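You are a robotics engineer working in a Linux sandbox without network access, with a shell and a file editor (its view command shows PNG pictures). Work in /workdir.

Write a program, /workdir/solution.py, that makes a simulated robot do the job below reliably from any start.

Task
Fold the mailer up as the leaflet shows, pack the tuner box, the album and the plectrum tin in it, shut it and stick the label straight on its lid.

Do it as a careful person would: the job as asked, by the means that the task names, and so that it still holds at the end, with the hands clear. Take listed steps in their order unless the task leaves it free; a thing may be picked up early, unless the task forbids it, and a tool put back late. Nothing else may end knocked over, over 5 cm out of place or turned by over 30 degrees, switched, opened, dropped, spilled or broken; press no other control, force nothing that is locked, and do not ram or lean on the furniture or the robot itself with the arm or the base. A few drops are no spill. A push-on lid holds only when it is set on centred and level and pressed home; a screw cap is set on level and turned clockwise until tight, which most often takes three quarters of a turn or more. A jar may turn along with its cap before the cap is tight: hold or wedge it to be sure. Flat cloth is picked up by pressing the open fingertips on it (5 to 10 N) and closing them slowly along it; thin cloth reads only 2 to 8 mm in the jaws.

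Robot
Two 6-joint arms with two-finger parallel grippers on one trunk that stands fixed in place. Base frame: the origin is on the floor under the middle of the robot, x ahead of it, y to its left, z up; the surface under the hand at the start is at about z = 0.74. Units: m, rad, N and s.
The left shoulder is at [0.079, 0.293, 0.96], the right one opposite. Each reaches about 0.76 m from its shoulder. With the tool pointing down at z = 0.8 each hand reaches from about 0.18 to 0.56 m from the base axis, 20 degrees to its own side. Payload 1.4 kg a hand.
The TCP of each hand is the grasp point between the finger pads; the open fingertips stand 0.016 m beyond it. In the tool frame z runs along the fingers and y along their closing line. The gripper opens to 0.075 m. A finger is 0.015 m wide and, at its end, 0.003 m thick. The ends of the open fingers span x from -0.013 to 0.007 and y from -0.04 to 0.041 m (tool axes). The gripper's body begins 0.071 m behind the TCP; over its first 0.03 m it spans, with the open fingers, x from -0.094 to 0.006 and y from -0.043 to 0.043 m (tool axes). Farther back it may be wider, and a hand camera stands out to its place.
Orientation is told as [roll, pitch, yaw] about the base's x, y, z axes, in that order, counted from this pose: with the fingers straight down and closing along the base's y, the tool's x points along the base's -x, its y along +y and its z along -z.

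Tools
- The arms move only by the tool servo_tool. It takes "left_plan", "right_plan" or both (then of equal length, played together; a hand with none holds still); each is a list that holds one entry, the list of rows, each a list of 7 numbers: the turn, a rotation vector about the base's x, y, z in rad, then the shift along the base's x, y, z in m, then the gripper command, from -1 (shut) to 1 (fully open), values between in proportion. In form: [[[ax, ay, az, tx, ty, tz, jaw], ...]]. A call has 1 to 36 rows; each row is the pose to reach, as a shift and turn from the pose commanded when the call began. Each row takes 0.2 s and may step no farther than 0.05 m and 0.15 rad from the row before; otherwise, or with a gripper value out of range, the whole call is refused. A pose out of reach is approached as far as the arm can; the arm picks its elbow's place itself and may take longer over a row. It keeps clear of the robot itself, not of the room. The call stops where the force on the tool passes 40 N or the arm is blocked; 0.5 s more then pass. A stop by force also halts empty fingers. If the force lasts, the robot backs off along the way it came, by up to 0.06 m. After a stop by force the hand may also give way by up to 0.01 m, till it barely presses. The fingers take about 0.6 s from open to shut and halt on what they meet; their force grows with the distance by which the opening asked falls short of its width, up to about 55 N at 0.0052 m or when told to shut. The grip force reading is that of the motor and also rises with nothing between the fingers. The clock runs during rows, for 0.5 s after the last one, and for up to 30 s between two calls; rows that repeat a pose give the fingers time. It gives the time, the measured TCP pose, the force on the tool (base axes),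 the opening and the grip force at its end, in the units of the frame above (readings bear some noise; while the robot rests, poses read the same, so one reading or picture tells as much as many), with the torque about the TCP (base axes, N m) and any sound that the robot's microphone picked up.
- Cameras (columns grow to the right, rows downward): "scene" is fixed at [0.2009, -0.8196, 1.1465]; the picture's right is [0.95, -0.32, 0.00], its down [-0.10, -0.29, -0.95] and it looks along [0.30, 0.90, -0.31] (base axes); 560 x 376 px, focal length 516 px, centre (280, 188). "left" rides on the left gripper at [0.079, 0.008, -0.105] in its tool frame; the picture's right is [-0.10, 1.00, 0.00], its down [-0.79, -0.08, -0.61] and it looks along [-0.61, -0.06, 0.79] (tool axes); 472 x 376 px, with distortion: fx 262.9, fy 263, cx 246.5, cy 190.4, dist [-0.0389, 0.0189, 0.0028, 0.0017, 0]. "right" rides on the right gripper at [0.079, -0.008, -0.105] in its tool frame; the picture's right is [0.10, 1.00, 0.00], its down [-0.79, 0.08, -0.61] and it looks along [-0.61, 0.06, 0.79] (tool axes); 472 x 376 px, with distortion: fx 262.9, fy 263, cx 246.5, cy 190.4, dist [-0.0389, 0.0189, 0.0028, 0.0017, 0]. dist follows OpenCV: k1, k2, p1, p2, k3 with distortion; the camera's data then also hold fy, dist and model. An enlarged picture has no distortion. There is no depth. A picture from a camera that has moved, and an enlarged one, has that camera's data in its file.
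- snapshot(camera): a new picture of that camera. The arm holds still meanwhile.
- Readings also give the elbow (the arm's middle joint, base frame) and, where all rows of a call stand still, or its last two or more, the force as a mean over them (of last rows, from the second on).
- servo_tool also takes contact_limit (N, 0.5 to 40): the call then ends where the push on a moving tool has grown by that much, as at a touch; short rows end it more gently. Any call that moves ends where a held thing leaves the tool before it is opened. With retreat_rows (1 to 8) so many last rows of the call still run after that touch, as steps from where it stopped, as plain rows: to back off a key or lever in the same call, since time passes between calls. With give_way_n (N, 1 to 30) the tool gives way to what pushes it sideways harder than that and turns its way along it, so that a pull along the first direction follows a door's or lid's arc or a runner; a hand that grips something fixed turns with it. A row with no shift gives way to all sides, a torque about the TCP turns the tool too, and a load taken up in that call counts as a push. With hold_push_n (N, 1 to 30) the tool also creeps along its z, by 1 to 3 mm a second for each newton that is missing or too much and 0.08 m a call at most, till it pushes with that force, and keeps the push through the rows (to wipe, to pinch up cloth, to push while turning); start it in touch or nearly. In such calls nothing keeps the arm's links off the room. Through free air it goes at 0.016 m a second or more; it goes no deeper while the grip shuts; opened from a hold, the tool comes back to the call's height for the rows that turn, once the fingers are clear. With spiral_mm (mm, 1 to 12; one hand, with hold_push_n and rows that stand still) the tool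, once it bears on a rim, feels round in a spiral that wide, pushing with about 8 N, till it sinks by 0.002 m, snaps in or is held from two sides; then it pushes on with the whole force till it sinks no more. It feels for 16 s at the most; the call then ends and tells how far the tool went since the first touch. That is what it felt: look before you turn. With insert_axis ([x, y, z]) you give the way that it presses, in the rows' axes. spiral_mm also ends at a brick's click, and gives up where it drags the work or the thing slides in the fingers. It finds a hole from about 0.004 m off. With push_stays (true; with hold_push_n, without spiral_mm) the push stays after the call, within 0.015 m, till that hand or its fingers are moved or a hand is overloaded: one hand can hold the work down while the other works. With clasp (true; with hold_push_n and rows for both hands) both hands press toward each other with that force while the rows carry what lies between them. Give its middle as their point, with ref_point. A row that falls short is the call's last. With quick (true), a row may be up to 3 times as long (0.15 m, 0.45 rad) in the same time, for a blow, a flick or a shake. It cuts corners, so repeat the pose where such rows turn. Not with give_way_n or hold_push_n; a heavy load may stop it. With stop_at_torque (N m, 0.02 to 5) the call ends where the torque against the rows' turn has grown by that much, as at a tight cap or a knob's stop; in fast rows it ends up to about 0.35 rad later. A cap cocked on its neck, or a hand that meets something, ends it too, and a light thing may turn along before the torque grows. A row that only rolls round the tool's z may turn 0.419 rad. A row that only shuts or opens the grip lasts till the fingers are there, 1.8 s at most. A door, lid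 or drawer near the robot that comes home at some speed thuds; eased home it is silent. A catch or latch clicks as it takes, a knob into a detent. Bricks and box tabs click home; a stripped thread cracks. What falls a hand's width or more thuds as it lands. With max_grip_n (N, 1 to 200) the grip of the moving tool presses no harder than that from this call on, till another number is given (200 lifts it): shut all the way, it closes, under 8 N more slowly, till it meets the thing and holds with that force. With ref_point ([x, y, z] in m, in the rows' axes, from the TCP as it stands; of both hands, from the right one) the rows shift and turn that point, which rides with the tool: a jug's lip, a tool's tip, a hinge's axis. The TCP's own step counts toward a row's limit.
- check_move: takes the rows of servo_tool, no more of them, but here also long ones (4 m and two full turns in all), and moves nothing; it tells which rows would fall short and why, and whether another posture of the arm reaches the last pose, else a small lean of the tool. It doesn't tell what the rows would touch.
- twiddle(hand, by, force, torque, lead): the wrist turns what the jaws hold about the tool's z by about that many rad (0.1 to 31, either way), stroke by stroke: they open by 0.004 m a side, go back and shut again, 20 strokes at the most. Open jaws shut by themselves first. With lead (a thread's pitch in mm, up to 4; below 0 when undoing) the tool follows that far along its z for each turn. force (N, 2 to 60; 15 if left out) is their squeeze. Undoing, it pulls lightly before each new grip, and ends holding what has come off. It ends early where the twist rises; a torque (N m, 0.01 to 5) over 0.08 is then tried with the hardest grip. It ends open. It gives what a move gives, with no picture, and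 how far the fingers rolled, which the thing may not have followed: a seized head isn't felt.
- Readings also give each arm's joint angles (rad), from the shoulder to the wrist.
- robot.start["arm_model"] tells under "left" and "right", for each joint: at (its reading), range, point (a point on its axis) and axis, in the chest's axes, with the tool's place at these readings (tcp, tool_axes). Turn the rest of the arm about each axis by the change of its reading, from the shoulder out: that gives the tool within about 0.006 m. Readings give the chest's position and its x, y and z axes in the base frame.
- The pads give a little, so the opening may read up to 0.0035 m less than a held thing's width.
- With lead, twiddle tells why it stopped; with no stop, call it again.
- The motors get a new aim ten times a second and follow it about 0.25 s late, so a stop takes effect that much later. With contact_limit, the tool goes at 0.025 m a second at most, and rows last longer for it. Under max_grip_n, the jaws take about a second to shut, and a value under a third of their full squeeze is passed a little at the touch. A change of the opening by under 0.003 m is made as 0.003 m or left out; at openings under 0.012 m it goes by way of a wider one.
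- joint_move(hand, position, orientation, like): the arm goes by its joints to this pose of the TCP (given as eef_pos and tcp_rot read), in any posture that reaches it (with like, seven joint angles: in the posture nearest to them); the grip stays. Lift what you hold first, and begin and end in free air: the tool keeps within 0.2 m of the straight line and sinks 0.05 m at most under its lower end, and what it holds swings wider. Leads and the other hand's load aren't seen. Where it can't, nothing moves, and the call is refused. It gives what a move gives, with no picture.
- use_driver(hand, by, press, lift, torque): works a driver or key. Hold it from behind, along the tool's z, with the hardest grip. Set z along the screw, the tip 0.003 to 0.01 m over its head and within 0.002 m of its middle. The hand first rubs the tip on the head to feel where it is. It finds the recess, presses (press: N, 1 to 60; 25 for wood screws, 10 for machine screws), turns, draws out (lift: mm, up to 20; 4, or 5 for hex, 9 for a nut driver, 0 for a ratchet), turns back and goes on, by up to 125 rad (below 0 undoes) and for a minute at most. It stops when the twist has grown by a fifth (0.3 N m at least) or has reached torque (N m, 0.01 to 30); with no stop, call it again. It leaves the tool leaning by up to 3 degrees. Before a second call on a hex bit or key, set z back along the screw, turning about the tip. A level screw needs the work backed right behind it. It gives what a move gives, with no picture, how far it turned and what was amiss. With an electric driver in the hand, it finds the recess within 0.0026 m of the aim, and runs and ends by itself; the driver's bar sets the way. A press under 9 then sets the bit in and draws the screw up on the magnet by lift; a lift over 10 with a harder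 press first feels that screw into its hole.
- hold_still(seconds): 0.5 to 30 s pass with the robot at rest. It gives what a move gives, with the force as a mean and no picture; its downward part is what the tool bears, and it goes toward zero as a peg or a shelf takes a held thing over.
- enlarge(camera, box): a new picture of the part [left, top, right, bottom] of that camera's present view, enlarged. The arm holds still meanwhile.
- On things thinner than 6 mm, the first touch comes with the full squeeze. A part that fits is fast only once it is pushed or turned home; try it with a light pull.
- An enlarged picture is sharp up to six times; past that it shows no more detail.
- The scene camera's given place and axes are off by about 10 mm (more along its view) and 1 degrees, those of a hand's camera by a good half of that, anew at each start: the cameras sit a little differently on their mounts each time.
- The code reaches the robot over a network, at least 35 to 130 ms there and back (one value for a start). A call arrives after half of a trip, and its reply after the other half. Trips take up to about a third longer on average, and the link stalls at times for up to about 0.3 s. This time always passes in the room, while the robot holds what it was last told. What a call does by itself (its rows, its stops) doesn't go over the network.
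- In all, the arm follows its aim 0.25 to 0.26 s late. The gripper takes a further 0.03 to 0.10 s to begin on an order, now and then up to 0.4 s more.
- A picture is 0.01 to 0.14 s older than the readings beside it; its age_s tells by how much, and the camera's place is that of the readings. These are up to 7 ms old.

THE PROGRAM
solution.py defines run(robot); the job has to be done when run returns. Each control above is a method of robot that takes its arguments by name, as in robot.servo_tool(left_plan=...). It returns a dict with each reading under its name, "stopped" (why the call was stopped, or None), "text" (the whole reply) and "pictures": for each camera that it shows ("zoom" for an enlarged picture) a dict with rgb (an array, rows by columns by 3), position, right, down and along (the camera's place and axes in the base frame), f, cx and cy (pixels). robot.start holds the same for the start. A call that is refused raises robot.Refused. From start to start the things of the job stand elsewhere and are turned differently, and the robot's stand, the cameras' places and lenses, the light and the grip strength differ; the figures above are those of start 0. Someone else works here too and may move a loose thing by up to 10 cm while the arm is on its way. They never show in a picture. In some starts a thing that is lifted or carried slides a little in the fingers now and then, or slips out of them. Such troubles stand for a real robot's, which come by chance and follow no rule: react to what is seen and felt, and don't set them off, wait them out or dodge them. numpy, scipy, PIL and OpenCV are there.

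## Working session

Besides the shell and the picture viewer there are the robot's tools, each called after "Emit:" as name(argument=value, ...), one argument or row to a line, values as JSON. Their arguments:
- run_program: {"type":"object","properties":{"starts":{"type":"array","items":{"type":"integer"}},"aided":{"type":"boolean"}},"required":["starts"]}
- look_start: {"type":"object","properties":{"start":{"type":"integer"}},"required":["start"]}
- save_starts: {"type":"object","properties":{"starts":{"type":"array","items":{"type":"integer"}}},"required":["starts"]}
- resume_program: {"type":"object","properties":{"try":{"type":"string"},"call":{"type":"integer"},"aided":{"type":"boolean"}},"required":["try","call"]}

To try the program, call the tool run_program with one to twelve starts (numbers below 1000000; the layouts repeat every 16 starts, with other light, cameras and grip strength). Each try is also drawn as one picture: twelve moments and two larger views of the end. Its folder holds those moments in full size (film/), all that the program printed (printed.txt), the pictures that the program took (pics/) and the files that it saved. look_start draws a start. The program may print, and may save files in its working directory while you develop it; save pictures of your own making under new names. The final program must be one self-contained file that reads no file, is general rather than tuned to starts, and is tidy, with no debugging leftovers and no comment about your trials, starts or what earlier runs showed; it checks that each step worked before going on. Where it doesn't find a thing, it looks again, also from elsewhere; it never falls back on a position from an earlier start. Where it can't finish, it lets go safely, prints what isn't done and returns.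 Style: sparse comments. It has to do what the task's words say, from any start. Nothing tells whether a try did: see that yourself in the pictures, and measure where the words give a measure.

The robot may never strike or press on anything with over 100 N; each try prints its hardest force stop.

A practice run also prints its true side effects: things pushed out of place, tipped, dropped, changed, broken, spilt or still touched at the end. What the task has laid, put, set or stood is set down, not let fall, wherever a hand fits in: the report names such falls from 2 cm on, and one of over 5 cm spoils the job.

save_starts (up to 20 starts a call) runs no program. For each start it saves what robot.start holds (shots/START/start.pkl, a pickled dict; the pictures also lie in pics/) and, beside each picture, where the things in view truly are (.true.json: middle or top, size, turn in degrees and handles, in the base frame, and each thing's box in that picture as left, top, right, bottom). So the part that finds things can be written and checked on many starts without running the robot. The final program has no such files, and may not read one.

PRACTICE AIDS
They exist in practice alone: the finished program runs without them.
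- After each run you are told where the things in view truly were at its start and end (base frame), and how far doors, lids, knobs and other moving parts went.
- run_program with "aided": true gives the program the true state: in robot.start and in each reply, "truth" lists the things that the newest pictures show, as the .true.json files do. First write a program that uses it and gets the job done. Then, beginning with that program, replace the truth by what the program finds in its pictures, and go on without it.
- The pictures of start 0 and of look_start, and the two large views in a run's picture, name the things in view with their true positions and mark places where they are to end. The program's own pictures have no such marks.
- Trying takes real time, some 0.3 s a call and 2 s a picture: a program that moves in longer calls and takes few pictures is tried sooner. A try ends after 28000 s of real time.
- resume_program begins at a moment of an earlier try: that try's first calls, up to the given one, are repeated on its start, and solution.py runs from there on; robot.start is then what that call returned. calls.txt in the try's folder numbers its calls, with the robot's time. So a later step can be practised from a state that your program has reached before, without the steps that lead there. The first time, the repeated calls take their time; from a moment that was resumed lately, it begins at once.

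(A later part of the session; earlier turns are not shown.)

```bash
cd /workdir && cat src/hands.py src/world.py src/dev.py
```

```text
PARK = np.array([17, -24, 92, 82, 76, -86]) * D  # high to the side, with the camera on the work
HOLD = 20.0  # N with which a hand holds the mailer down


def ramp(x, xs, ys):
    return float(np.interp(x, xs, ys))


class Block:
    """A box-shaped thing; T is the middle of its underside."""

    def __init__(self, T, size):
        self.T, self.size = T, np.array(size)

    def corners(self):
        a, b, h = self.size / [2, 2, 1]
        return app(self.T, slab(-a, a, -b, b, 0) + slab(-a, a, -b, b, h))

    def points(self):
        return surface(self.corners(), 0.015)


class Hands(World):
    """Planned moves among the things on the table."""

    def __init__(self, robot):
        super().__init__(robot)
        self.fixed = NOTHING  # points of the label feeder
        self.items = {}

    def other(self, arm):
        return self.right if arm is self.left else self.left

    def spot(self, u, v, z=0.0):
        return app(self.M, [u, v, z])

    def way(self, u, v, z=0.0):
        return self.M[:3, :3] @ unit([u, v, z])

    def frame(self, name, **angles):
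        return self.M @ panel_poses({**self.angles, **angles})[name]

    def things(self, skip=(), **angles):
        poses = panel_poses({**self.angles, **angles})
        card = [app(self.M @ poses[n], P) for n, P in PANEL_POINTS.items() if n not in skip]
        P = np.vstack(card + [self.fixed] + [item.points() for item in self.items.values()])
        return P[P[:, 2] > TABLE + 0.005]

    def occupied(self, arm):
        """The points that an arm's motors are told to take up."""
        return arm_points(arm, motor_angles(arm, arm.q_goal[None], arm.push)[0], arm.opening)

    def travel(self, arm, q, opening=None):
        """Goes to a posture through free air."""
        opening = arm.opening if opening is None else opening
        for _ in range(3):
            if self.resync(arm): log('  resync', arm.name)
            Q, room = route(arm, arm.q_goal, q, max(opening, arm.opening), self.things(), self.occupied(self.other(arm)))
            log('   travel', arm.name, len(Q), round(room, 3))
            done = self.move({arm: [Way(arm.chain.fk(p), opening, NO_PUSH, 0.035) for p in between(Q, 2)[1:]]})
            if done and gap(arm.at, arm.goal)[0] < 0.017:
                return
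        raise Failed("the way was blocked")

    def park(self, *arms):
        for a in arms:
            self.travel(a, PARK)

    def land(self, arm, T):
        """Comes down from just above T until the tips rest on what lies there."""
        self.move({arm: Way(shift(T, 0.009 * Z), speed=0.005)})
        self.settle(arm)
        self.move({arm: Way(shift(T, -0.004 * Z), speed=0.003)})
        arm.rest()

    def lift_off(self, arm, T):
        self.move({arm: Way(push=NO_PUSH)})
        arm.rest()
        self.move({arm: Way(T, speed=0.02)})

    def plan_hold(self, arm, spots, things, other, brace=NO_PUSH):
        """Where and how a hand can press the mailer down, clear of the other hand's work."""
        choices, lean = [], self.way(0.15, -0.5 * arm.side, -1)
        for p in spots:
            down = Aim(self.spot(*p, THICK), leans=[(Z, lean, 2)], push=brace - HOLD * Z, things=things, other=other)
            above = Aim(down.at + 0.03 * Z - 0.02 * lean, leans=down.leans, things=self.things(), touch=False, room=0.01)
            choices.append([above, down])
        return self.plan(arm, choices, 8)

    def hold(self, plan):
        arm = plan.arm
        self.travel(arm, plan.Q[0], 0.0)
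        self.land(arm, plan.poses[1])
        self.move({arm: Way(push=-HOLD * Z)})

    def work(self, arm, ways, **options):
        """Moves one hand; if the other holds the mailer down, it leans against the push."""
        holder = self.other(arm)
        if holder.push[2] > -5:
            return self.move({arm: ways}, **options)
        push, brace = arm.push, []
        for w in ways:
            push = push if w.push is None else np.asarray(w.push, float)
            brace.append(Way(push=holder.push * Z - 0.75 * push * [1, 1, 0]))
        return self.move({arm: ways, holder: brace}, **options)

    def sight(self, arm):
        """Where this hand's camera sees the mailer."""
        view = self.picture(arm.name)
        fit = Fit([view], self.M, self.angles)
        fit.refine((14, 9, 5, 3, 3), {n: 4 * D for n, a in self.angles.items() if a > 0.3}, 0.015)
        near = app(inv(self.M), arm.at[:3, 3]) * [1, 1, 0]
        seen = shift(fit.M, app(view.T @ fit.camera(0) @ fit.M, near) - app(fit.M, near))
        log('   sight', arm.name, round(fit.share, 2), ((app(seen, near) - app(self.M, near)) * 1000).round(1))
        if fit.share < 0.3:
            return self.M
        self.M = fit.M
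        return seen

    def approach(self, plan):
        """Goes to a plan's first posture and gives its poses, moved to where this hand sees the mailer."""
        arm = plan.arm
        self.travel(arm, plan.Q[0], plan.aims[0].opening)
        self.settle(arm, tol=0.002, tries=2)
        moved = self.sight(arm) @ inv(plan.M)
        plan.poses, plan.M = [moved @ T for T in plan.poses], moved @ plan.M
        return plan.poses

    def plan(self, arm, choices, smooth):
        plan = Plan(arm, choices, smooth=smooth)
        plan.M = self.M
        return plan

    def follow(self, plan, keys, speed=0.008, loaded=True, **options):
        ways = [Way(plan.poses[k], plan.aims[k].opening, plan.aims[k].push * loaded, speed) for k in keys]
        return self.work(plan.arm, ways, **options)


class Failed(Exception):
    """A step could not be done."""


STAND = np.array(slab(-0.12, 0.15, -0.42, 0.42, 0.835) + slab(-0.12, 0.15, -0.42, 0.42, 0.895))


class World(Body):
    """The robot with its cameras and what it knows of the mailer."""

    def __init__(self, robot):
        super().__init__(robot)
        self.M = None  # the mailer's floor on the table
        self.angles = dict.fromkeys(PANELS, 0.0)
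        self.scene_fix = np.zeros(6)
        self.lenses = {c: self.view_of(c, pic) for c, pic in robot.start["pictures"].items()}

    def picture(self, camera, box=None):
        r = self.robot.snapshot(camera=camera) if box is None else self.robot.enlarge(camera=camera, box=box)
        return self.view_of(camera, next(iter(r["pictures"].values())))

    def view_of(self, camera, pic):
        view = View(pic)
        view.arm = self.arms.get(camera)
        view.nominal = view.T
        if view.arm:
            view.on_hand, view.width = inv(view.arm.reported) @ view.T, view.arm.width
            view.q = view.arm.q - view.arm.zero
        self.place_view(view)
        return view

    def place_view(self, view):
        arm = view.arm
        view.T = arm.chain.fk(view.q + arm.zero) @ nudge(view.on_hand, arm.mount) if arm else nudge(view.nominal, self.scene_fix)
        view.blocked[:] = 0
        for a in self.arms.values():
            hand, links = a.solids()
            block(view, hand[:-2] if a is arm else hand + links, 5)
        if not arm:
            block(view, [STAND])

    def zoom(self, camera, points, margin=0.02):
        """An enlarged picture that takes in these points; None if the camera faces elsewhere."""
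        full, arm = self.lenses[camera], self.arms.get(camera)
        Q = app(inv(arm.at @ nudge(full.on_hand, arm.mount) if arm else nudge(full.nominal, self.scene_fix)), np.array(points))
        px = full.project(Q)
        shown = (Q[:, 2] > 0.03) & np.all((px > 0) & (px < full.size), 1)
        if shown.mean() < 0.25:
            return None
        px = px[shown]
        half = np.ptp(px, axis=0) / 2 + margin / Q[shown, 2].mean() * full.f[0]
        half = min(max(np.max(half / full.size), 0.085), 0.5) * full.size
        mid = np.clip((px.max(0) + px.min(0)) / 2, half, full.size - half)
        return self.picture(camera, None if half[0] > 0.45 * full.size[0] else [int(v) for v in (*(mid - half), *(mid + half))])

    def views(self, points, margin=0.03):
        return [v for v in (self.zoom(c, points, margin) for c in self.lenses) if v]

    def look(self, step=0.008, **ranges):
        """Brings the mailer's place and angles up to date; ranges are those of the hinges that may have moved."""
        reach = [self.corners(**{n: r[k] * D for n, r in ranges.items()}) for k in (0, 1)]
        fit = Fit(self.views(np.vstack(reach + [self.corners()])), self.M, self.angles).run(ranges, step)
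        self.M, self.angles = fit.M, fit.angles
        return fit

    def corners(self, **angles):
        return np.vstack([app(T, P) for T, P in zip(frames(self.M, {**self.angles, **angles}), OUTLINES)])

    def calibrate(self, sights):
        """Joint zero errors of both arms and the blank's place, from hand pictures of the flat blank."""
        M0 = self.M

        def unpack(x):
            return nudge(M0, [x[0], x[1], x[2], 0, 0, x[3]]), {self.left: x[4:10], self.right: x[10:16]}

        weights = []
        for view, C, cov in sights:
            tip = app(inv(C) @ inv(view.on_hand), [0, 0, -0.1])
            G = np.block([[np.eye(3), np.cross(np.eye(3), tip)], [np.zeros((3, 3)), np.eye(3)]])
            noise = G @ np.diag([0.0008] * 3 + [0.003] * 3) ** 2 @ G.T
            weights.append(np.linalg.cholesky(np.linalg.inv(cov + noise)).T)
        scale = np.r_[0.05, 0.05, 0.001, 0.2, [0.025] * 12, [0.004] * 6]

        def mount(arm, x):
            turned = x[16:19] if arm is self.left else x[19:22]
            m = arm.mount + np.r_[0, 0, 0, turned]
            m[:3] -= np.cross(turned, [0, 0, 0.13])
            return m

        def res(x):
            M, zero = unpack(x)
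            e = []
            for (view, C, _), W in zip(sights, weights):
                T = view.arm.chain.fk(view.q + zero[view.arm]) @ nudge(view.on_hand, mount(view.arm, x))
                E = inv(C) @ inv(T) @ M
                e.append(W @ np.r_[E[:3, 3], logr(E[:3, :3])])
            return np.r_[np.concatenate(e), x / scale]
        r = least_squares(res, np.zeros(22), loss="soft_l1", x_scale=scale)
        self.M, zero = unpack(r.x)
        return zero, {a: mount(a, r.x) for a in zero}, np.median(np.abs(r.fun[:-22]))

    def survey(self):
        """Finds the blank and calibrates the arms and cameras on it."""
        L, R = self.left, self.right
        self.move({a: Way(self.home(a), 0.075) for a in (L, R)})
        sights, views = [], {L: [], R: []}
        for a in (R, L):
            self.move({a: Way(tool([-0.25, -0.25 * a.side, -1], [-1, 0.35 * a.side, 0], [0.35, 0.04 * a.side, 0.93]))})
            views[a].append(self.picture(a.name))
            view = views[a][0]
            a.mount = fit_mount(views[a])
            self.place_view(view)
            C, cov, share = fit_view(view, inv(view.T) @ find_blank(view), {})
            if share > 0.4:
                sights.append((view, C, cov))
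            self.move({a: Way(self.home(a))})
        if not sights:
            raise Failed("the blank was not found")
        M = sights[0][0].T @ sights[0][1]
        self.M = pose(rv(Z * np.arctan2(M[1, 0], M[0, 0])), [*M[:2, 3], TABLE])
        for a in (R, L):
            s = a.side
            for z, x, p in (([0.1, -0.2, -1], [-1, 0.1, 0], [0.03, 0.10, 0.10]), ([0.3, -0.3, -1], [-0.1, 1, 0], [0.0, -0.03, 0.10]),
                            ([0.5, -0.6, -1], [0.4, 1, 0], [0.1, 0.02, 0.13]), ([0, -0.7, -1], [-1, 0.2, 0], [0.06, 0.03, 0.10]),
                            ([-0.1, 0.1, -1], [-0.5, -1, 0], [0.0, 0.16, 0.11])):
                flip = [1, s, 1]
                place = app(self.M, np.multiply(p, flip))
                place[:2] = max(place[0], 0.33), s * max(s * place[1], -0.05)
                T = tool(np.multiply(z, flip), np.multiply(x, flip), place)
                if a.chain.ik(T, margin=0.08)[1] > 1e-3:
                    continue
                self.move({a: Way(T)})
                view = self.picture(a.name)
                views[a].append(view)
                C, cov, share = fit_view(view, inv(view.T) @ self.M, {})
                if share < 0.5:
                    C, cov, share = fit_view(view, inv(view.T) @ find_blank(view), {})
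                if share > 0.45:
                    sights.append((view, C, cov))
            self.move({a: Way(self.home(a))})
            a.mount = fit_mount(views[a])
        self.sights = sights
        zero, mount, self.misfit = self.calibrate(sights)
        for a in (L, R):
            a.zero, a.mount = zero[a], mount[a]
            a.read(self.reply)
            a.rest()
        self.calibrate_scene()
        self.shares = len(sights)

    def calibrate_scene(self):
        view = self.zoom("scene", self.corners(), 0.04)
        best = (0, None)
        for C0 in (inv(view.T) @ self.M, inv(view.T) @ find_blank(view)):
            C, _, share = fit_view(view, C0, {}, sigma=(0.03, 0.03))
            best = max(best, (share, C), key=lambda b: b[0])
        self.scene_share = best[0]
        if best[0] > 0.3:
            E = inv(view.nominal) @ self.M @ inv(best[1])
            self.scene_fix = np.r_[E[:3, 3], logr(E[:3, :3])]

    def home(self, a):
        return tool([0, 0, -1], [-1, 0.3 * a.side, 0], [0.33, 0.27 * a.side, 0.95])


import pickle, base64, zlib, copy
np.set_printoptions(suppress=True,linewidth=200)
_f=[]
def log(*a):
    if not _f: _f.append(open('log.txt','w'))
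    _f[0].write(' '.join(map(str,a))+'\n'); _f[0].flush()
SHORT={'front wall':'front','back wall':'back','lid':'lid','tuck flap':'tuck'}
for _s in ('left','right'):
    for _a,_b in (('outer wall','outer'),('wall top','top'),('inner wall','inner'),('front ear','fear'),('back ear','bear'),('lid wing','wing'),('wing','wing')):
        SHORT[_s+' '+_a]=_b+'_'+_s[0]
def tangles(truth):
    d={SHORT.get(t['name'][7:],t['name'][7:]):t['now'] for t in truth or [] if 'now' in t}; n={t['name']:t for t in truth or []}
    if 'back' not in d and 'lid' in d and 'mailer' in n:
        p=app(inv(truthM(truth)),n['mailer lid']['centre']); d['back']=round(np.arctan2(p[2]-MID,p[0]-0.0665)/D-d['lid']*0.507,1)
    return d
def truthM(t):
    t={x['name']:x for x in t}; m=t['mailer']
    return pose(rv(Z*(m['yaw']+90)*D),[*m['centre'][:2],0.74])
class Tap:
    def __init__(s,robot,n=0): s.r=robot; s.n=n; s.start=robot.start; s.Refused=robot.Refused; s.truth=robot.start.get('truth'); s.b=None; s.keep=True; s.time=0
    def __getattr__(s,k):
        f=getattr(s.r,k)
        def g(**kw):
            r=f(**kw); s.n+=1
            s.truth=r.get('truth',s.truth); s.time=r.get('time_s',s.time)
            if r.get('stopped'): log('  !! call',s.n,'stopped:',str(r['stopped'])[:150])
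            for l in r['text'].split('\n'):
                if any(w in l.lower() for w in('sound','heard','click','thud','out of reach')) and k!='check_move': log('  !! call',s.n,l[:200])
            if r.get('pictures') and s.keep and k in('snapshot','enlarge'):
                pickle.dump(dict(n=s.n,kw=kw,pic=next(iter(r['pictures'].values())),truth=r.get('truth'),state=state_of(s.b) if s.b else None),open('shot%04d.pkl'%s.n,'wb'))
            return r
        return g
def plain(o):
    if isinstance(o,View): return ('View',{k:(v.name if k=='arm' and v else v) for k,v in o.__dict__.items() if k not in('rgb','im','yellow','blocked')})
    if isinstance(o,dict) and any(isinstance(v,View) for v in o.values()): return ('Views',{k:plain(v)[1] for k,v in o.items()})
    if isinstance(o,dict) and any(isinstance(v,Block) for v in o.values()): return ('Blocks',{k:v.__dict__ for k,v in o.items()})
    return o
def state_of(b):
    d={k:plain(v) for k,v in b.__dict__.items() if k not in('robot','arms','left','right','reply','sights')}
    d['reply']={k:v for k,v in b.reply.items() if k not in('pictures','truth')}
    d['arms']={h:dict(a.__dict__,chain=a.chain.__dict__) for h,a in b.arms.items()}
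    d['n']=getattr(b.robot,'n',0)
    return copy.deepcopy(d)
def restore(d,robot=None,cls=None):
    cls=cls or globals().get('Job',World)
    b=cls.__new__(cls); b.clicks=0; b.__dict__.update(d); b.arms={}
    for h,x in d['arms'].items():
        a=Arm.__new__(Arm); a.lever=np.zeros(3); a.__dict__.update(x); a.chain=Chain.__new__(Chain); a.chain.__dict__.update(x['chain']); b.arms[h]=a
    b.left,b.right=b.arms['left'],b.arms['right']
    for k,v in d.items():
        if isinstance(v,tuple) and v and isinstance(v[0],str) and v[0]=='View':
            w=View.__new__(View); w.__dict__.update(v[1]); w.arm=b.arms.get(w.arm); setattr(b,k,w)
        if isinstance(v,tuple) and v and isinstance(v[0],str) and v[0]=='Views':
            o={}
            for n,x in v[1].items():
                w=o[n]=View.__new__(View); w.__dict__.update(x); w.arm=b.arms.get(w.arm)
            setattr(b,k,o)
        if isinstance(v,tuple) and v and isinstance(v[0],str) and v[0]=='Blocks': setattr(b,k,{n:Block(**x) for n,x in v[1].items()})
    for n in PANELS: b.angles.setdefault(n,0.0)
    if robot is not None: b.robot=Tap(robot,d['n']); b.robot.b=b
    return b
def begin(robot):
    if 'STATE' in globals(): return restore(pickle.loads(zlib.decompress(base64.b64decode(STATE))),robot)
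    t=Tap(robot); t.b=globals().get('Job',World)(t); return t.b
def save(b,name):
    pickle.dump(state_of(b),open(name+'.state','wb')); log('== saved',name,'call',b.robot.n,'t',b.robot.time)
def tshow(b,tag=''):
    t=b.robot.truth or []
    log('   ',b.robot.n,tag,changed(b),*[(x['centre'],x['yaw'],x['tilt']) for x in t if x['name']=='mailer'])
_last={}
def changed(b):
    t=tangles(b.robot.truth); d={k:v for k,v in t.items() if abs(v-_last.get(k,0))>0.9}; _last.update(d); return d
def mshow(b,a,tag=''):
    M=b.M; f=lambda T:(app(inv(M),T[:3,3])*1000).round(1)
    log(b.robot.n,tag,a.name[0],'goal',f(a.goal),'at',f(a.at),'rot',(M[:3,:3].T@logr(a.at[:3,:3]@a.goal[:3,:3].T)/D).round(1),'F',(M[:3,:3].T@a.force).round(1),'w',a.width,changed(b))
def zoom(b,P,w=0.2,tag=''):
    v=b.zoom('scene',[app(b.M,P)],w/3); tshow(b,tag); return v

def gauge(b,truth=None):
    """ties truth to the robot's frame"""
    b.G=b.M@inv(truthM(truth or b.robot.truth)); cheat(b,b.robot.start.get('truth') or []); cheat(b)
def cheat(b,truth=None):
    truth=b.robot.truth if truth is None else truth
    for t in truth:
        T=b.G@pose(rv(Z*t.get('yaw',0)*D),[*t.get('centre',[0,0])[:2],TABLE])
        if t['name']=='mailer': b.M=b.G@truthM(truth)
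        if t['name'] in('tuner box','album','plectrum tin'): b.items[t['name']]=Block(T,t['size'])
        if t['name']=='label' and not len(b.fixed):
            if (T[0,1]<0): T=T@pose(rv(Z*np.pi),[0,0,0])
            b.fixed=np.vstack([Block(T@pose(np.eye(3),[0,0.026,0]),[0.12,0.118,0.075]).points(),Block(T@pose(np.eye(3),[0,0,0.073]),[0.076,0.114,0.002]).points()]); b.label=T
    b.angles.update({k:v*D for k,v in tangles(truth).items()})
def peek(b,P=(0.02,0,0.07),w=0.75,tag=''):
    zoom(b,P,w,tag); cheat(b)

_send=Body.send; _t=[]
def _traced(b,rows,**o):
    r=_send(b,rows,**o)
    if not _t: _t.append(open('trace.txt','w'))
    if b.M is not None:
        f=lambda T:(app(inv(b.M),T[:3,3])*1000).round(1); g=lambda v:(b.M[:3,:3].T@v).round(1)
        for h in rows:
            a=b.arms[h]; print(b.robot.n,h[0],'goal',f(a.goal),'at',f(a.at),'cmd',f(a.cmd),'push',g(a.push),'F',g(a.force),'w',a.width,'q',(a.q/D).round(1),{k:v for k,v in tangles(b.robot.truth).items() if abs(v)>0.7},file=_t[0],flush=True)
    return r
Body.send=_traced

def steps(b,p,keys,tag,**o):
    for k in keys:
        ok=b.follow(p,k if isinstance(k,(list,range)) else [k],**o); mshow(b,p.arm,(tag,k))
        if not ok: raise Failed(tag)

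_look=World.look; _seen={}
_pic=World.picture
def _picture(b,*a):
    v=_pic(b,*a); t=b.robot.truth if hasattr(b.robot,'n') else None
    if t: _seen.update(tangles(t)); _seen.update({'M':truthM(t)} if any(x['name']=='mailer' for x in t) else {})
    return v
World.picture=_picture
def _logged_look(b,*a,**k):
    _seen.clear(); M0=b.M; f=_look(b,*a,**k); e=''
    if 'M' in _seen and hasattr(b,'G'):
        T=b.G@_seen['M']; e=((f.M-T)[:2,3]*1000).round(1),round(logr(f.M[:3,:3]@T[:3,:3].T)[2]/D,1)
    log('  look',b.robot.n,len(f.views),'share %.2f'%f.share,'moved',(app(inv(M0),f.M[:3,3])[:2]*1000).round(),round(logr(f.M[:3,:3]@M0[:3,:3].T)[2]/D,1),'err',*e,
        ' '.join('%s %d/%s(%.1f)'%(n,round(a/D),_seen.get(n),f.support[n]) for n,a in f.angles.items() if n in k or abs(a/D-_seen.get(n,a/D))>4))
    return f
World.look=_logged_look
```

```bash
cd /workdir && cat src/vision.py src/fit.py && cat lib.py dry.py
```

```text
THICK = 0.003
MID = THICK / 2
TABLE = 0.74


def mirrored(half):
    return half + [(u, -v) for u, v in half[::-1]]


def blank_panels():
    """name: (parent, hinge point, hinge axis, outline) of the flat blank, in mm; u runs to the lid, v left."""
    P = {
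        "floor": (None, (0, 0), (1, 0), mirrored([(-66.5, 108), (66.5, 108)])),
        "front": ("floor", (-66.5, 0), (0, 1), mirrored([(-119, 3), (-123, 9), (-129, 10.5), (-129, 105), (-66.5, 105)])),
        "back": ("floor", (66.5, 0), (0, -1), mirrored([(66.5, 105), (129.5, 105)])),
        "lid": ("back", (129.5, 0), (0, -1), mirrored([(129.5, 97), (259, 97)])),
        "tuck": ("lid", (259, 0), (0, -1), mirrored([(259, 92), (301, 91.5), (308.5, 89.5), (314, 84), (316, 77)])),
    }
    ear = [(68.5, 105), (68.5, 160), (71, 165), (76, 167), (107, 167), (125.5, 144), (127.5, 105)]
    wing = [(132.5, 97), (137, 112), (149, 127), (165, 140), (185, 150), (233, 150), (251, 97)]
    for s, n in ((1, "l"), (-1, "r")):
        def side(points, k=1):
            return [(k * u, s * v) for u, v in points]
        P["outer_" + n] = ("floor", (0, 108 * s), (s, 0), side([(-66.5, 108), (-66.5, 171.2), (66.5, 171.2), (66.5, 108)]))
        P["top_" + n] = ("outer_" + n, (0, 171.2 * s), (s, 0), side([(-63, 171.2), (-63, 178), (63, 178), (63, 171.2)]))
        P["inner_" + n] = ("top_" + n, (0, 178 * s), (s, 0), side([(-62, 178), (-60.5, 240), (60.5, 240), (62, 178)]))
        P["fear_" + n] = ("front", (-98, 105 * s), (s, 0), side(ear, -1))
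        P["bear_" + n] = ("back", (98, 105 * s), (s, 0), side(ear))
        P["wing_" + n] = ("lid", (193, 97 * s), (s, 0), side(wing))
    return {n: (p, np.array([*h, MID * 1000]) / 1000, unit([*a, 0]), np.array(o) / 1000) for n, (p, h, a, o) in P.items()}


PANELS = blank_panels()
SLOTS = [np.array([(a * 19.3, b * 99.5), (a * 47.7, b * 99.5), (a * 47.7, b * 104), (a * 19.3, b * 104)]) / 1000
         for a in (-1, 1) for b in (-1, 1)]


def panel_poses(angles):
    out = {}
    for n, (parent, point, axis, _) in PANELS.items():
        out[n] = np.eye(4) if parent is None else out[parent] @ turn(axis, point, angles.get(n, 0.0))
    return out


def inside(poly, pts):
    a, b = poly[:, None], np.roll(poly, -1, 0)[:, None]
    x, y = pts[None, :, 0], pts[None, :, 1]
    cross = (a[..., 1] > y) != (b[..., 1] > y)
    at = a[..., 0] + (y - a[..., 1]) * (b[..., 0] - a[..., 0]) / (b[..., 1] - a[..., 1] + 1e-12)
    return (cross & (x < at)).sum(0) % 2 == 1


def rim_points(step=0.005):
    """Points round each panel: panel, place, direction along the rim, direction away from the card, cut or crease."""
    rows = []
    for n, poly, sense in [(n, p[3], 1) for n, p in PANELS.items()] + [("floor", s, -1) for s in SLOTS]:
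        for a, b in zip(poly, np.roll(poly, -1, 0)):
            t = unit(b - a)
            out = np.array([t[1], -t[0]])
            out = out * sense * (-1 if inside(poly, ((a + b) / 2 + 1e-4 * out)[None])[0] else 1)
            k = max(1, round(np.linalg.norm(b - a) / step))
            pts = a + (b - a) * ((np.arange(k) + 0.5) / k)[:, None]
            joined = np.any([inside(p[3], pts + 0.0006 * out) for p in PANELS.values()], 0) & (sense > 0)
            rows += [(NAMES.index(n), [*p, MID], [*t, 0], [*out, 0], not j) for p, j in zip(pts, joined)]
    return [np.array(c) for c in zip(*rows)]


def half_planes(outline):
    hull = cv2.convexHull(outline.astype(np.float32))[:, 0]
    t = np.roll(hull, -1, 0) - hull
    n = np.c_[t[:, 1], -t[:, 0]] / np.linalg.norm(t, axis=1)[:, None]
    return np.resize(np.c_[n, -np.sum(n * hull, 1)], (10, 3))


def carries(a, b):
    return b is not None and (a == b or carries(a, PANELS[b][0]))


NAMES = list(PANELS)
RIM_PANEL, RIM_AT, RIM_ALONG, RIM_OUT, RIM_CUT = rim_points()
OUTLINES = [np.c_[p[3], np.full(len(p[3]), MID)] for p in PANELS.values()]
BOUNDS = np.array([half_planes(p[3]) for p in PANELS.values()])
CARRIES = np.array([[carries(a, b) for b in NAMES] for a in NAMES])


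class View:
    """A picture with its camera; T is the camera's pose as the robot reports it."""

    def __init__(self, pic):
        self.rgb = np.asarray(pic["rgb"])
        U, _, V = np.linalg.svd(np.array([pic["right"], pic["down"], pic["along"]]).T)
        self.T = pose(U @ V, pic["position"])
        self.f = np.array([pic["f"], pic.get("fy", pic["f"])])
        self.c = np.array([pic["cx"], pic["cy"]]) - 0.5
        self.dist = np.array(pic.get("dist", [0.0] * 5), float)
        self.size = np.array(self.rgb.shape[1::-1])
        im = cv2.GaussianBlur(self.rgb.astype(np.float32), (0, 0), 0.6)
        self.im = im
        self.yellow = np.minimum(im[..., 0], im[..., 1] * 1.25) - 1.6 * im[..., 2]
        self.blocked = np.zeros(self.rgb.shape[:2], np.uint8)

    def project(self, Q):
        """Pixels of points given in the camera's frame."""
        p = Q[..., :2] / np.maximum(Q[..., 2:], 1e-3)
        x, y = p[..., 0], p[..., 1]
        k1, k2, p1, p2, _ = self.dist
        r = np.minimum(x * x + y * y, 2.5)
        g = 1 + k1 * r + k2 * r * r
        p = np.stack([x * g + 2 * p1 * x * y + p2 * (r + 2 * x * x), y * g + p1 * (r + 2 * y * y) + 2 * p2 * x * y], -1)
        return p * self.f + self.c

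    def rays(self, px):
        K = np.array([[self.f[0], 0, self.c[0]], [0, self.f[1], self.c[1]], [0, 0, 1]])
        p = cv2.undistortPoints(np.asarray(px, float).reshape(-1, 1, 2), K, self.dist).reshape(-1, 2)
        return np.c_[p, np.ones(len(p))]

    def sample(self, im, px):
        px = np.asarray(px, np.float32)
        grid = px if px.ndim == 3 else px[None]
        out = cv2.remap(im, grid[..., 0], grid[..., 1], cv2.INTER_LINEAR, borderMode=cv2.BORDER_REPLICATE)
        return out if px.ndim == 3 else out[0]

    def free(self, px, margin=3):
        ok = np.all((px > margin) & (px < self.size - 1 - margin), -1)
        return ok & (self.sample(self.blocked, np.clip(px, -9, 999)) == 0)


def frames(C, angles):
    return C @ np.array(list(panel_poses(angles).values()))


def each(F, P):
    return np.einsum("nij,nj->ni", F[:, :3, :3], P) + F[:, :3, 3]


def silhouette(view, F, shrink=1):
    """The pixels that the mailer covers, for F = its panels' poses in the camera's frame."""
    mask = np.zeros(view.size[::-1] // shrink, np.uint8)
    Q = [app(T, outline) for T, outline in zip(F, OUTLINES)]
    px = (np.clip(view.project(np.vstack(Q)), -4000, 4000) + 0.5) / shrink - 0.5
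    for q, p in zip(Q, np.split(np.round(px * 16).astype(np.int32), np.cumsum([len(q) for q in Q]))):
        if q[:, 2].min() > 0.01:
            cv2.fillConvexPoly(mask, p, 1, shift=4)
    return mask


def visible_edges(view, F, which=None):
    """Where a camera should see card end: panel, place on it, pixel, and the normal there that leads off the card."""
    i = np.arange(len(RIM_PANEL)) if which is None else np.flatnonzero(which[RIM_PANEL])
    eyes = -np.einsum("pji,pj->pi", F[:, :3, :3], F[:, :3, 3])
    sight = eyes[RIM_PANEL[i]] - RIM_AT[i]
    sight /= np.linalg.norm(sight, axis=1)[:, None]
    cut = RIM_CUT[i] & (np.sum(sight * RIM_OUT[i], 1) > 0.2)
    face = np.r_[np.sign(sight[:, 2]), -np.sign(sight[cut, 2])]
    i, keep, cut = np.r_[i, i[cut]], np.r_[cut | (np.abs(sight[:, 2]) > 0.1), cut[cut]], np.r_[cut, cut[cut]]
    panel, at = RIM_PANEL[i], RIM_AT[i] + MID * face[:, None] * Z
    Q = each(F[panel], at)
    px = view.project(Q)
    keep &= (Q[:, 2] > 0.03) & view.free(px)
    i, panel, at, Q, px, face, cut = [a[keep] for a in (i, panel, at, Q, px, face, cut)]
    if not len(i):
        return panel, at, px, px
    ray = Q @ F[:, :3, :3]
    t = (MID - eyes[:, 2:]) / (ray[..., 2] + 1e-12)
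    hit = eyes[:, None] + t[..., None] * ray
    hit[..., 2] = 1
    hidden = (t > 0) & ((1 - t) * np.linalg.norm(Q, axis=1) > 0.0025) & ((hit @ BOUNDS.transpose(0, 2, 1)).max(2) < 0)
    hidden[panel, np.arange(len(panel))] = False
    along = view.project(each(F[panel], at + 1e-4 * RIM_ALONG[i])) - px
    off = view.project(each(F[panel], at + 1e-4 * np.where(cut[:, None], -face[:, None] * Z, RIM_OUT[i]))) - px
    normal = np.c_[along[:, 1], -along[:, 0]] / (np.linalg.norm(along, axis=1)[:, None] + 1e-12)
    normal *= np.sign(np.sum(normal * off, 1))[:, None]
    mask, step = silhouette(view, F), (2 + 0.002 * view.f[0] / Q[:, 2:]) * normal
    keep = ~hidden.any(0) & (view.sample(mask, px - step) > 0) & (cut | (view.sample(mask, px + step) == 0))
    return panel[keep], at[keep], px[keep], normal[keep]


def find_steps(view, px, normal, reach):
    """Along each normal, the nearest clear step from card to something else."""
    if not len(px):
        return px, np.zeros(0, bool)
    s = np.arange(-reach - 2, reach + 2.01, 0.5)
    line = px[:, None] + s[None, :, None] * normal[:, None]
    y = view.sample(view.yellow, line)
    drop = (y[:, :-4] - y[:, 4:]) / (np.maximum(y[:, :-4], 0) + 25) * (y[:, :-4] > 12)
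    slope = (y[:, :-4] - y[:, 4:]) * (drop > 0.2) * view.free(line[:, 2:-2], 1)
    s = s[2:-2]
    k = np.clip(np.argmax(slope * np.exp(-0.5 * (s / (0.6 * reach)) ** 2), 1), 1, len(s) - 2)
    i = np.arange(len(px))
    for _ in range(3):
        k = np.clip(k + (slope[i, k + 1] > slope[i, k]) - (slope[i, k - 1] > slope[i, k]), 1, len(s) - 2)
    a, b, c = slope[i, k - 1], slope[i, k], slope[i, k + 1]
    sub = np.clip(0.25 * (c - a) / np.maximum(2 * b - a - c, 1e-6), -0.5, 0.5)
    return px + (s[k] + sub)[:, None] * normal, b > 0


def nudge(T, x):
    return T @ pose(rv(x[3:6]), x[:3])


def fit_view(view, C0, angles, reaches=(24, 14, 8, 5, 3), sigma=(0.02, 0.08)):
    """The mailer's pose in one camera's frame, its covariance and the share of edges found."""
    x, scale = np.zeros(6), np.repeat(sigma, 3)
    for reach in reaches:
        panel, at, px, normal = visible_edges(view, frames(nudge(C0, x), angles))
        if len(px) < 30:
            return C0, np.diag(scale ** 2), 0.0
        seen, ok = find_steps(view, px, normal, reach)
        P, seen, normal = each(frames(np.eye(4), angles)[panel[ok]], at[ok]), seen[ok], normal[ok]

        def res(x):
            return np.r_[np.sum((view.project(app(nudge(C0, x), P)) - seen) * normal, 1), x / scale]
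        r = least_squares(res, x, loss="cauchy", f_scale=reach / 5, x_scale=scale, max_nfev=15)
        x = r.x
    return nudge(C0, x), 4 * np.linalg.inv(r.jac.T @ r.jac + np.diag(scale ** -2.0)), np.sum(np.abs(r.fun[:-6]) < 1) / len(px)


def card_mask(view):
    r, g, b = np.moveaxis(view.im, 2, 0)
    warm = (r > 60) & (r > 0.9 * g) & (g > 0.55 * r) & (b < 0.8 * g) & (view.blocked == 0)
    if warm.sum() < 500:
        return warm, warm
    ratio = np.clip(b / (g + 1), 0, 1)
    cut = cv2.threshold((ratio[warm] * 255).astype(np.uint8), 0, 1, cv2.THRESH_OTSU)[0] / 255
    card = warm & (ratio < np.clip(cut, 0.3, 0.52))
    return card, warm & ~card


def find_blank(view, step=0.004):
    """Coarse pose of the flat blank on the table, by matching its shape against the yellow."""
    x, y = np.meshgrid(np.arange(-0.1, 1.05, step), np.arange(-0.7, 0.6, step), indexing="ij")
    Q = app(inv(view.T), np.stack([x, y, 0 * x + TABLE + THICK], -1))
    px = view.project(Q)
    card, table = card_mask(view)
    seen = view.free(px) & (Q[..., 2] > 0.05) & (np.linalg.norm(Q[..., :2], axis=-1) < 1.3 * Q[..., 2])
    votes = (view.sample(card.astype(np.float32) - table, px) * seen).astype(np.float32)
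    n, best = int(0.34 / step), (-np.inf, None)
    for yaw in np.arange(-60, 61, 3) * D:
        R, shape = rv(Z * yaw), np.zeros((2 * n + 1, 2 * n + 1), np.float32)
        for p in PANELS.values():
            cv2.fillPoly(shape, [np.round(((p[3] @ R[:2, :2].T)[:, ::-1] / step + n) * 16).astype(np.int32)], 1, shift=4)
        score = cv2.matchTemplate(votes, shape, cv2.TM_CCORR)
        i, j = np.unravel_index(score.argmax(), score.shape)
        if score[i, j] > best[0]:
            best = score[i, j], pose(R, [x[i + n, 0], y[0, j + n], TABLE])
    return best[1]


FINGER_OUTLINE = np.array([[5.6, 18.5, -54], [5.3, 7.8, -27.7], [5, 3.3, -0.6], [5, 0.5, 0], [-7.3, 0.5, 0], [-32.7, 1.2, -30]]) / 1000


def finger_edges(view, camera, width, reach):
    """The fingers' silhouettes: model points, where they are seen and the normals there."""
    P, along = [], []
    for s in (-1, 1):
        W = (FINGER_OUTLINE + [0, width / 2, 0]) * [1, s, 1]
        for a, b, n in zip(W, W[1:], (10, 12, 2, 4, 14)):
            P.append(a + (b - a) * ((np.arange(n) + 0.5) / n)[:, None])
            along.append(np.tile(unit(b - a) * s, (n, 1)))
    P, along, C = np.vstack(P), np.vstack(along), inv(camera)
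    px = view.project(app(C, P))
    t = view.project(app(C, P + 1e-4 * along)) - px
    normal = np.c_[-t[:, 1], t[:, 0]] / np.linalg.norm(t, axis=1)[:, None]
    s = np.arange(-reach - 1.5, reach + 1.51, 0.5)
    y = view.sample(view.im.mean(2), px[:, None] + s[None, :, None] * normal[:, None])
    slope = y[:, 4:] - y[:, :-4]
    slope, s = slope * (slope > 0.25 * y[:, 4:]), s[2:-2]
    i, k = np.arange(len(px)), np.clip(slope.argmax(1), 1, len(s) - 2)
    a, b, c = slope[i, k - 1], slope[i, k], slope[i, k + 1]
    sub = np.clip(0.25 * (c - a) / np.maximum(2 * b - a - c, 1e-6), -0.5, 0.5)
    return P[b > 8], (px + (s[k] + sub)[:, None] * normal)[b > 8], normal[b > 8]


MOUNT_SIGMA = np.array([0.0035, 0.0035, 0.006, 0.007, 0.007, 0.007])


def fit_mount(views):
    """The hand camera's mount error, from where the open fingers appear in its pictures."""
    x = np.zeros(6)
    for reach in (16, 10, 5, 3, 2):
        found = [(v, *finger_edges(v, nudge(v.on_hand, x), v.width, reach)) for v in views]

        def res(x):
            e = [np.sum((v.project(app(inv(nudge(v.on_hand, x)), P)) - seen) * n, 1) for v, P, seen, n in found]
            return np.r_[np.concatenate(e) * 2 / np.sqrt(len(views)), x / MOUNT_SIGMA]
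        x = least_squares(res, x, loss="cauchy", f_scale=reach / 2.5, x_scale=MOUNT_SIGMA).x
    return x


def block(view, solids, grow=4):
    """Marks the pixels that these convex pieces hide."""
    mask = np.zeros_like(view.blocked)
    for S in solids:
        Q = app(inv(view.T), S)
        Q = Q[Q[:, 2] > 0.02]
        if len(Q) > 2:
            cv2.fillConvexPoly(mask, cv2.convexHull(np.clip(view.project(Q), -3000, 3000).astype(np.int32)), 1)
    view.blocked |= cv2.dilate(mask, np.ones((2 * grow + 1,) * 2, np.uint8))


def on_table(M, x):
    """M shifted along the base's x and y and turned about its own middle."""
    return pose(rv(Z * x[2]) @ M[:3, :3], M[:3, 3] + [x[0], x[1], 0])


class Fit:
    """The mailer's place and hinge angles, fitted to several pictures at once."""

    def __init__(self, views, M, angles):
        self.views, self.M, self.angles = views, M, dict(angles)
        self.M0, self.angles0 = M, dict(angles)
        self.errors = np.zeros((len(views), 6))  # of each camera's place
        self.votes = []
        for v in views:
            card, table = card_mask(v)
            votes = (1.4 * card - 0.6 * table - 0.4) * (v.blocked == 0)
            w, h = v.size // 2
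            scale = np.linalg.norm(v.T[:3, 3] - M[:3, 3]) / v.f[0] / 0.005
            self.votes.append(cv2.resize(votes[:2 * h, :2 * w], (w, h), interpolation=cv2.INTER_AREA) * (2 * scale) ** 2)

    def camera(self, k):
        """From the base frame to that of a camera."""
        T, e = self.views[k].T, self.errors[k]
        return inv(pose(rv(e[3:]) @ T[:3, :3], T[:3, 3] + e[:3]))

    def cover(self, F):
        return sum(votes[silhouette(v, self.camera(k) @ F, 2) > 0].sum() for k, (v, votes) in enumerate(zip(self.views, self.votes)))

    def hits(self, F, which=None, reach=2.5):
        """For each edge point that should show: its panel and whether it does."""
        found = []
        for k, v in enumerate(self.views):
            panel, _, px, normal = visible_edges(v, self.camera(k) @ F, which)
            seen, ok = find_steps(v, px, normal, reach)
            found.append(np.c_[panel, ok & (np.linalg.norm(seen - px, axis=1) < reach - 0.3)])
        return np.vstack(found).T

    def search_place(self, step):
        P = frames(np.eye(4), self.angles)
        moves = [np.multiply(m, [1, 1, 6]) for m in np.array(list(np.ndindex(3, 3, 3))) - 1 if 0 < np.abs(m).sum() < 3]
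        best = self.cover(self.M @ P)
        while step > 0.002:
            score, M = max(((self.cover(M @ P), M) for M in (on_table(self.M, step * m) for m in moves)), key=lambda c: c[0])
            if score > best:
                best, self.M = score, M
            else:
                step /= 2

    def search_angle(self, name, low, high):
        which, scores = CARRIES[NAMES.index(name)], []
        trials = np.arange(low, high + 1, 3) * D
        for a in trials:
            F = frames(self.M, {**self.angles, name: a})
            scores.append(0.3 * self.cover(F) + np.sum(self.hits(F, which, 3.5)[1] - 0.35) - 3 * abs(a - self.angles0[name]))
        self.angles[name] = self.angles0[name] = trials[np.argmax(np.convolve(np.pad(scores, 1, "edge"), [1, 2, 1], "valid"))]

    def refine(self, reaches, loose, place=0.03):
        """Least squares on the edges; loose gives the doubt in each angle."""
        n, views = len(NAMES), self.views
        doubts = [([0.003] * 3 + [0.006] * 3) if v.arm else ([0.001] * 3 + [0.001] * 3) for v in views]
        sigma = np.r_[place, place, 8 * place, [loose.get(m, 1.5 * D) for m in NAMES], np.ravel(doubts)]
        for reach in reaches:
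            F = frames(self.M, self.angles)
            hinges = each(F, np.array([p[1] for p in PANELS.values()]))
            axes = np.einsum("nij,nj->ni", F[:, :3, :3], [p[2] for p in PANELS.values()])
            axes[0] = 0
            rows, misses = [], []
            for k, v in enumerate(views):
                C = self.camera(k)
                panel, at, px, normal = visible_edges(v, C @ F)
                seen, ok = find_steps(v, px, normal, reach)
                panel, P, px, seen, normal = panel[ok], each(F[panel[ok]], at[ok]), px[ok], seen[ok], normal[ok]
                g = np.stack([np.sum((v.project(app(C, P + 1e-5 * e)) - px) * normal, 1) / 1e-5 for e in (X, Y, Z)], 1)
                J = np.zeros((len(P), len(sigma)))
                J[:, :2], J[:, 2] = g[:, :2], np.cross(P - self.M[:3, 3], g)[:, 2]
                J[:, 3:3 + n] = np.sum(np.cross(axes, P[:, None] - hinges) * g[:, None], 2) * CARRIES.T[panel]
                J[:, 3 + n + 6 * k:9 + n + 6 * k] = -np.c_[g, np.cross(P - v.T[:3, 3], g)]
                rows.append(J)
                misses.append(np.sum((seen - px) * normal, 1))
            J, miss = np.vstack(rows), np.concatenate(misses)
            E = self.M[:3, :3] @ self.M0[:3, :3].T
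            x = np.r_[(self.M - self.M0)[:2, 3], np.arctan2(E[1, 0], E[0, 0]), [self.angles[m] - self.angles0[m] for m in NAMES], self.errors.ravel()]
            dx = np.zeros(len(x))
            for scale in (reach, reach / 2, reach / 4, reach / 4):
                w = 1 / (1 + ((miss - J @ dx) / scale) ** 2) ** 2 / (4 + (reach / 3) ** 2)
                H = J.T @ (J * w[:, None]) + np.diag(sigma ** -2.0)
                dx = np.linalg.solve(H, J.T @ (w * miss) - x / sigma ** 2)
            self.M, self.errors = on_table(self.M, dx), self.errors + dx[3 + n:].reshape(-1, 6)
            self.angles = {m: self.angles[m] + d for m, d in zip(NAMES, dx[3:])}
        self.doubt = dict(zip(NAMES, np.sqrt(np.diag(np.linalg.inv(H)))[3:]))
        panel, ok = self.hits(frames(self.M, self.angles))
        self.share = ok.sum() / (len(ok) + 10)
        self.support = {m: ok[panel == k].sum() / (np.sum(panel == k) + 3) for k, m in enumerate(NAMES)}

    def run(self, ranges, step=0.016):
        """ranges gives the least and greatest angle (degrees) of the hinges that may have moved."""
        loose = {m: 6 * D for m in ranges}
        for reaches in ((14, 9, 6, 4), (6, 4, 3, 3)):
            if step:
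                self.search_place(step)
            for m in sorted(ranges, key=NAMES.index):
                self.search_angle(m, *ranges[m])
            if step:
                self.search_place(step / 2)
            self.refine(reaches, loose)
            step = 0
        return self
import pickle,glob,os,sys,json,time
for _n in open('/workdir/srcs').read().split(): exec(open('/workdir/'+_n).read())
np.set_printoptions(suppress=True,linewidth=200,precision=2)
def log(*a): print(*a)
def draw(view,C,angles,sc=1):
    im=cv2.resize(view.rgb[:,:,::-1],None,fx=sc,fy=sc,interpolation=cv2.INTER_CUBIC)
    n,at,px,nm=visible_edges(view,frames(C,angles))
    for p in px: cv2.circle(im,tuple(np.round((p+0.5)*sc-0.5).astype(int).tolist()),1,(255,0,0),-1)
    return im
def mont(ims,cols,out='/workdir/pics/m.png'):
    H=max(i.shape[0] for i in ims);W=max(i.shape[1] for i in ims)
    M=np.zeros((H*((len(ims)+cols-1)//cols),W*cols,3),np.uint8)
    for k,i in enumerate(ims): M[k//cols*H:k//cols*H+i.shape[0],k%cols*W:k%cols*W+i.shape[1]]=i
    cv2.imwrite(out,M)
def sketch(items,M,views=('top','side','front'),S=900,W=400,H=380,label=''):
    """items: list of ('arm',arm,q,width) / ('box',M,angles) / ('pts',P)"""
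    out=[]
    for vw in views:
        A={'top':np.array([[0,-1,0],[-1,0,0]]),'side':np.array([[1,0,0],[0,0,-1]]),'front':np.array([[0,-1,0],[0,0,-1]])}[vw]
        c={'top':[0.04,0,0],'side':[0.03,0,0.16],'front':[0,0,0.16]}[vw]
        im=np.full((H,W,3),255,np.uint8)
        px=lambda P:np.round(((app(inv(M),P)-c)@A.T*S+[W/2,H/2])*16).astype(np.int32)
        for it in items:
            if it[0]=='box':
                for n,T in panel_poses(it[2]).items():
                    o=PANELS[n][3]; cv2.polylines(im,[px(app(it[1]@T,np.c_[o,0*o[:,0]+MID]))],True,(0,140,200),1,cv2.LINE_AA,4)
            elif it[0]=='pts':
                for p in px(it[1]): cv2.circle(im,tuple((p//16).tolist()),0,(90,90,90),-1)
            else:
                h,l=it[1].solids(it[2],it[3])
                for s in h+l[2:]: cv2.polylines(im,[cv2.convexHull(px(s))],True,(200,0,0) if it[1].side>0 else (0,130,0),1,cv2.LINE_AA,4)
        cv2.putText(im,label,(3,14),0,0.45,(0,0,0)); cv2.rectangle(im,(0,0),(W-1,H-1),(150,150,150)); out.append(im)
    return out
def offline(start=3):
    class Rb: pass
    r=Rb(); r.start=pickle.load(open(f'/workdir/shots/{start}/start.pkl','rb'))
    return globals().get('Job',World)(r)
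def pshow(p,M):
    for a,T,c,q in zip(p.aims,p.poses,p.costs,p.Q):
        R=M[:3,:3].T@T[:3,:3]
        print('  at',(app(inv(M),a.at)*1000).round(0),'z',R[:,2],'x',R[:,0],'cost %.1f'%c,'q',(q/D).round(0))
def shot(path):
    d=pickle.load(open(path,'rb')); b=restore(d['state']); cam=d['kw']['camera']
    class Rb:
        def snapshot(s,**k): return {'pictures':{0:d['pic']}}
        enlarge=snapshot
    b.robot=Rb(); v=b.picture(cam); v.truth=d['truth']; return b,v
"""dry.py exp.py state : runs the program with a perfect, blind robot"""
exec(open('/workdir/lib.py').read())
class Fake:
    n=0; time=0; truth=[]; start={}
    class Refused(Exception): pass
    def hold_still(s,**k): return {}
    def check_move(s,**k): return {'text':''}
TRACK=[]
def _fsend(b,rows,**o):
    for h,p in rows.items():
        a=b.arms[h]; a.cmd=a.reported=p[-1][0]; a.q=a.q_goal; a.at=a.goal; a.width=max(p[-1][1],getattr(b,'fake_width',0.0025)); a.force=-a.push
    b.robot.time+=0.2*len(p)+0.7; b.clicks+=1
    TRACK.append((b.left.q,b.left.width,b.right.q,b.right.width,b.M,dict(b.angles)))
    return True
Body.send=_fsend
class FakeFit:
    share=0.8; support=dict.fromkeys(NAMES,0.8); doubt=dict.fromkeys(NAMES,0.01)
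World.look=lambda b,*a,**k:FakeFit
Hands.sight=lambda b,arm:b.M
def zoom(*a,**k): pass
def tshow(*a,**k): pass
def mshow(*a,**k): pass
def save(*a,**k): pass
_log=log
def log(*a):
    if a and str(a[0])=='   travel' and a[3]>0.008: return
    _log(*a)
if __name__=='__main__':
    exec(open(sys.argv[1]).read())
    def begin(robot):
        b=restore(pickle.load(open(sys.argv[2],'rb'))); b.robot=robot; return b
    t=time.time(); r=Fake(); run(r); print('dry ok: cpu %.0f s, robot %.0f s'%(time.time()-t,r.time))
```

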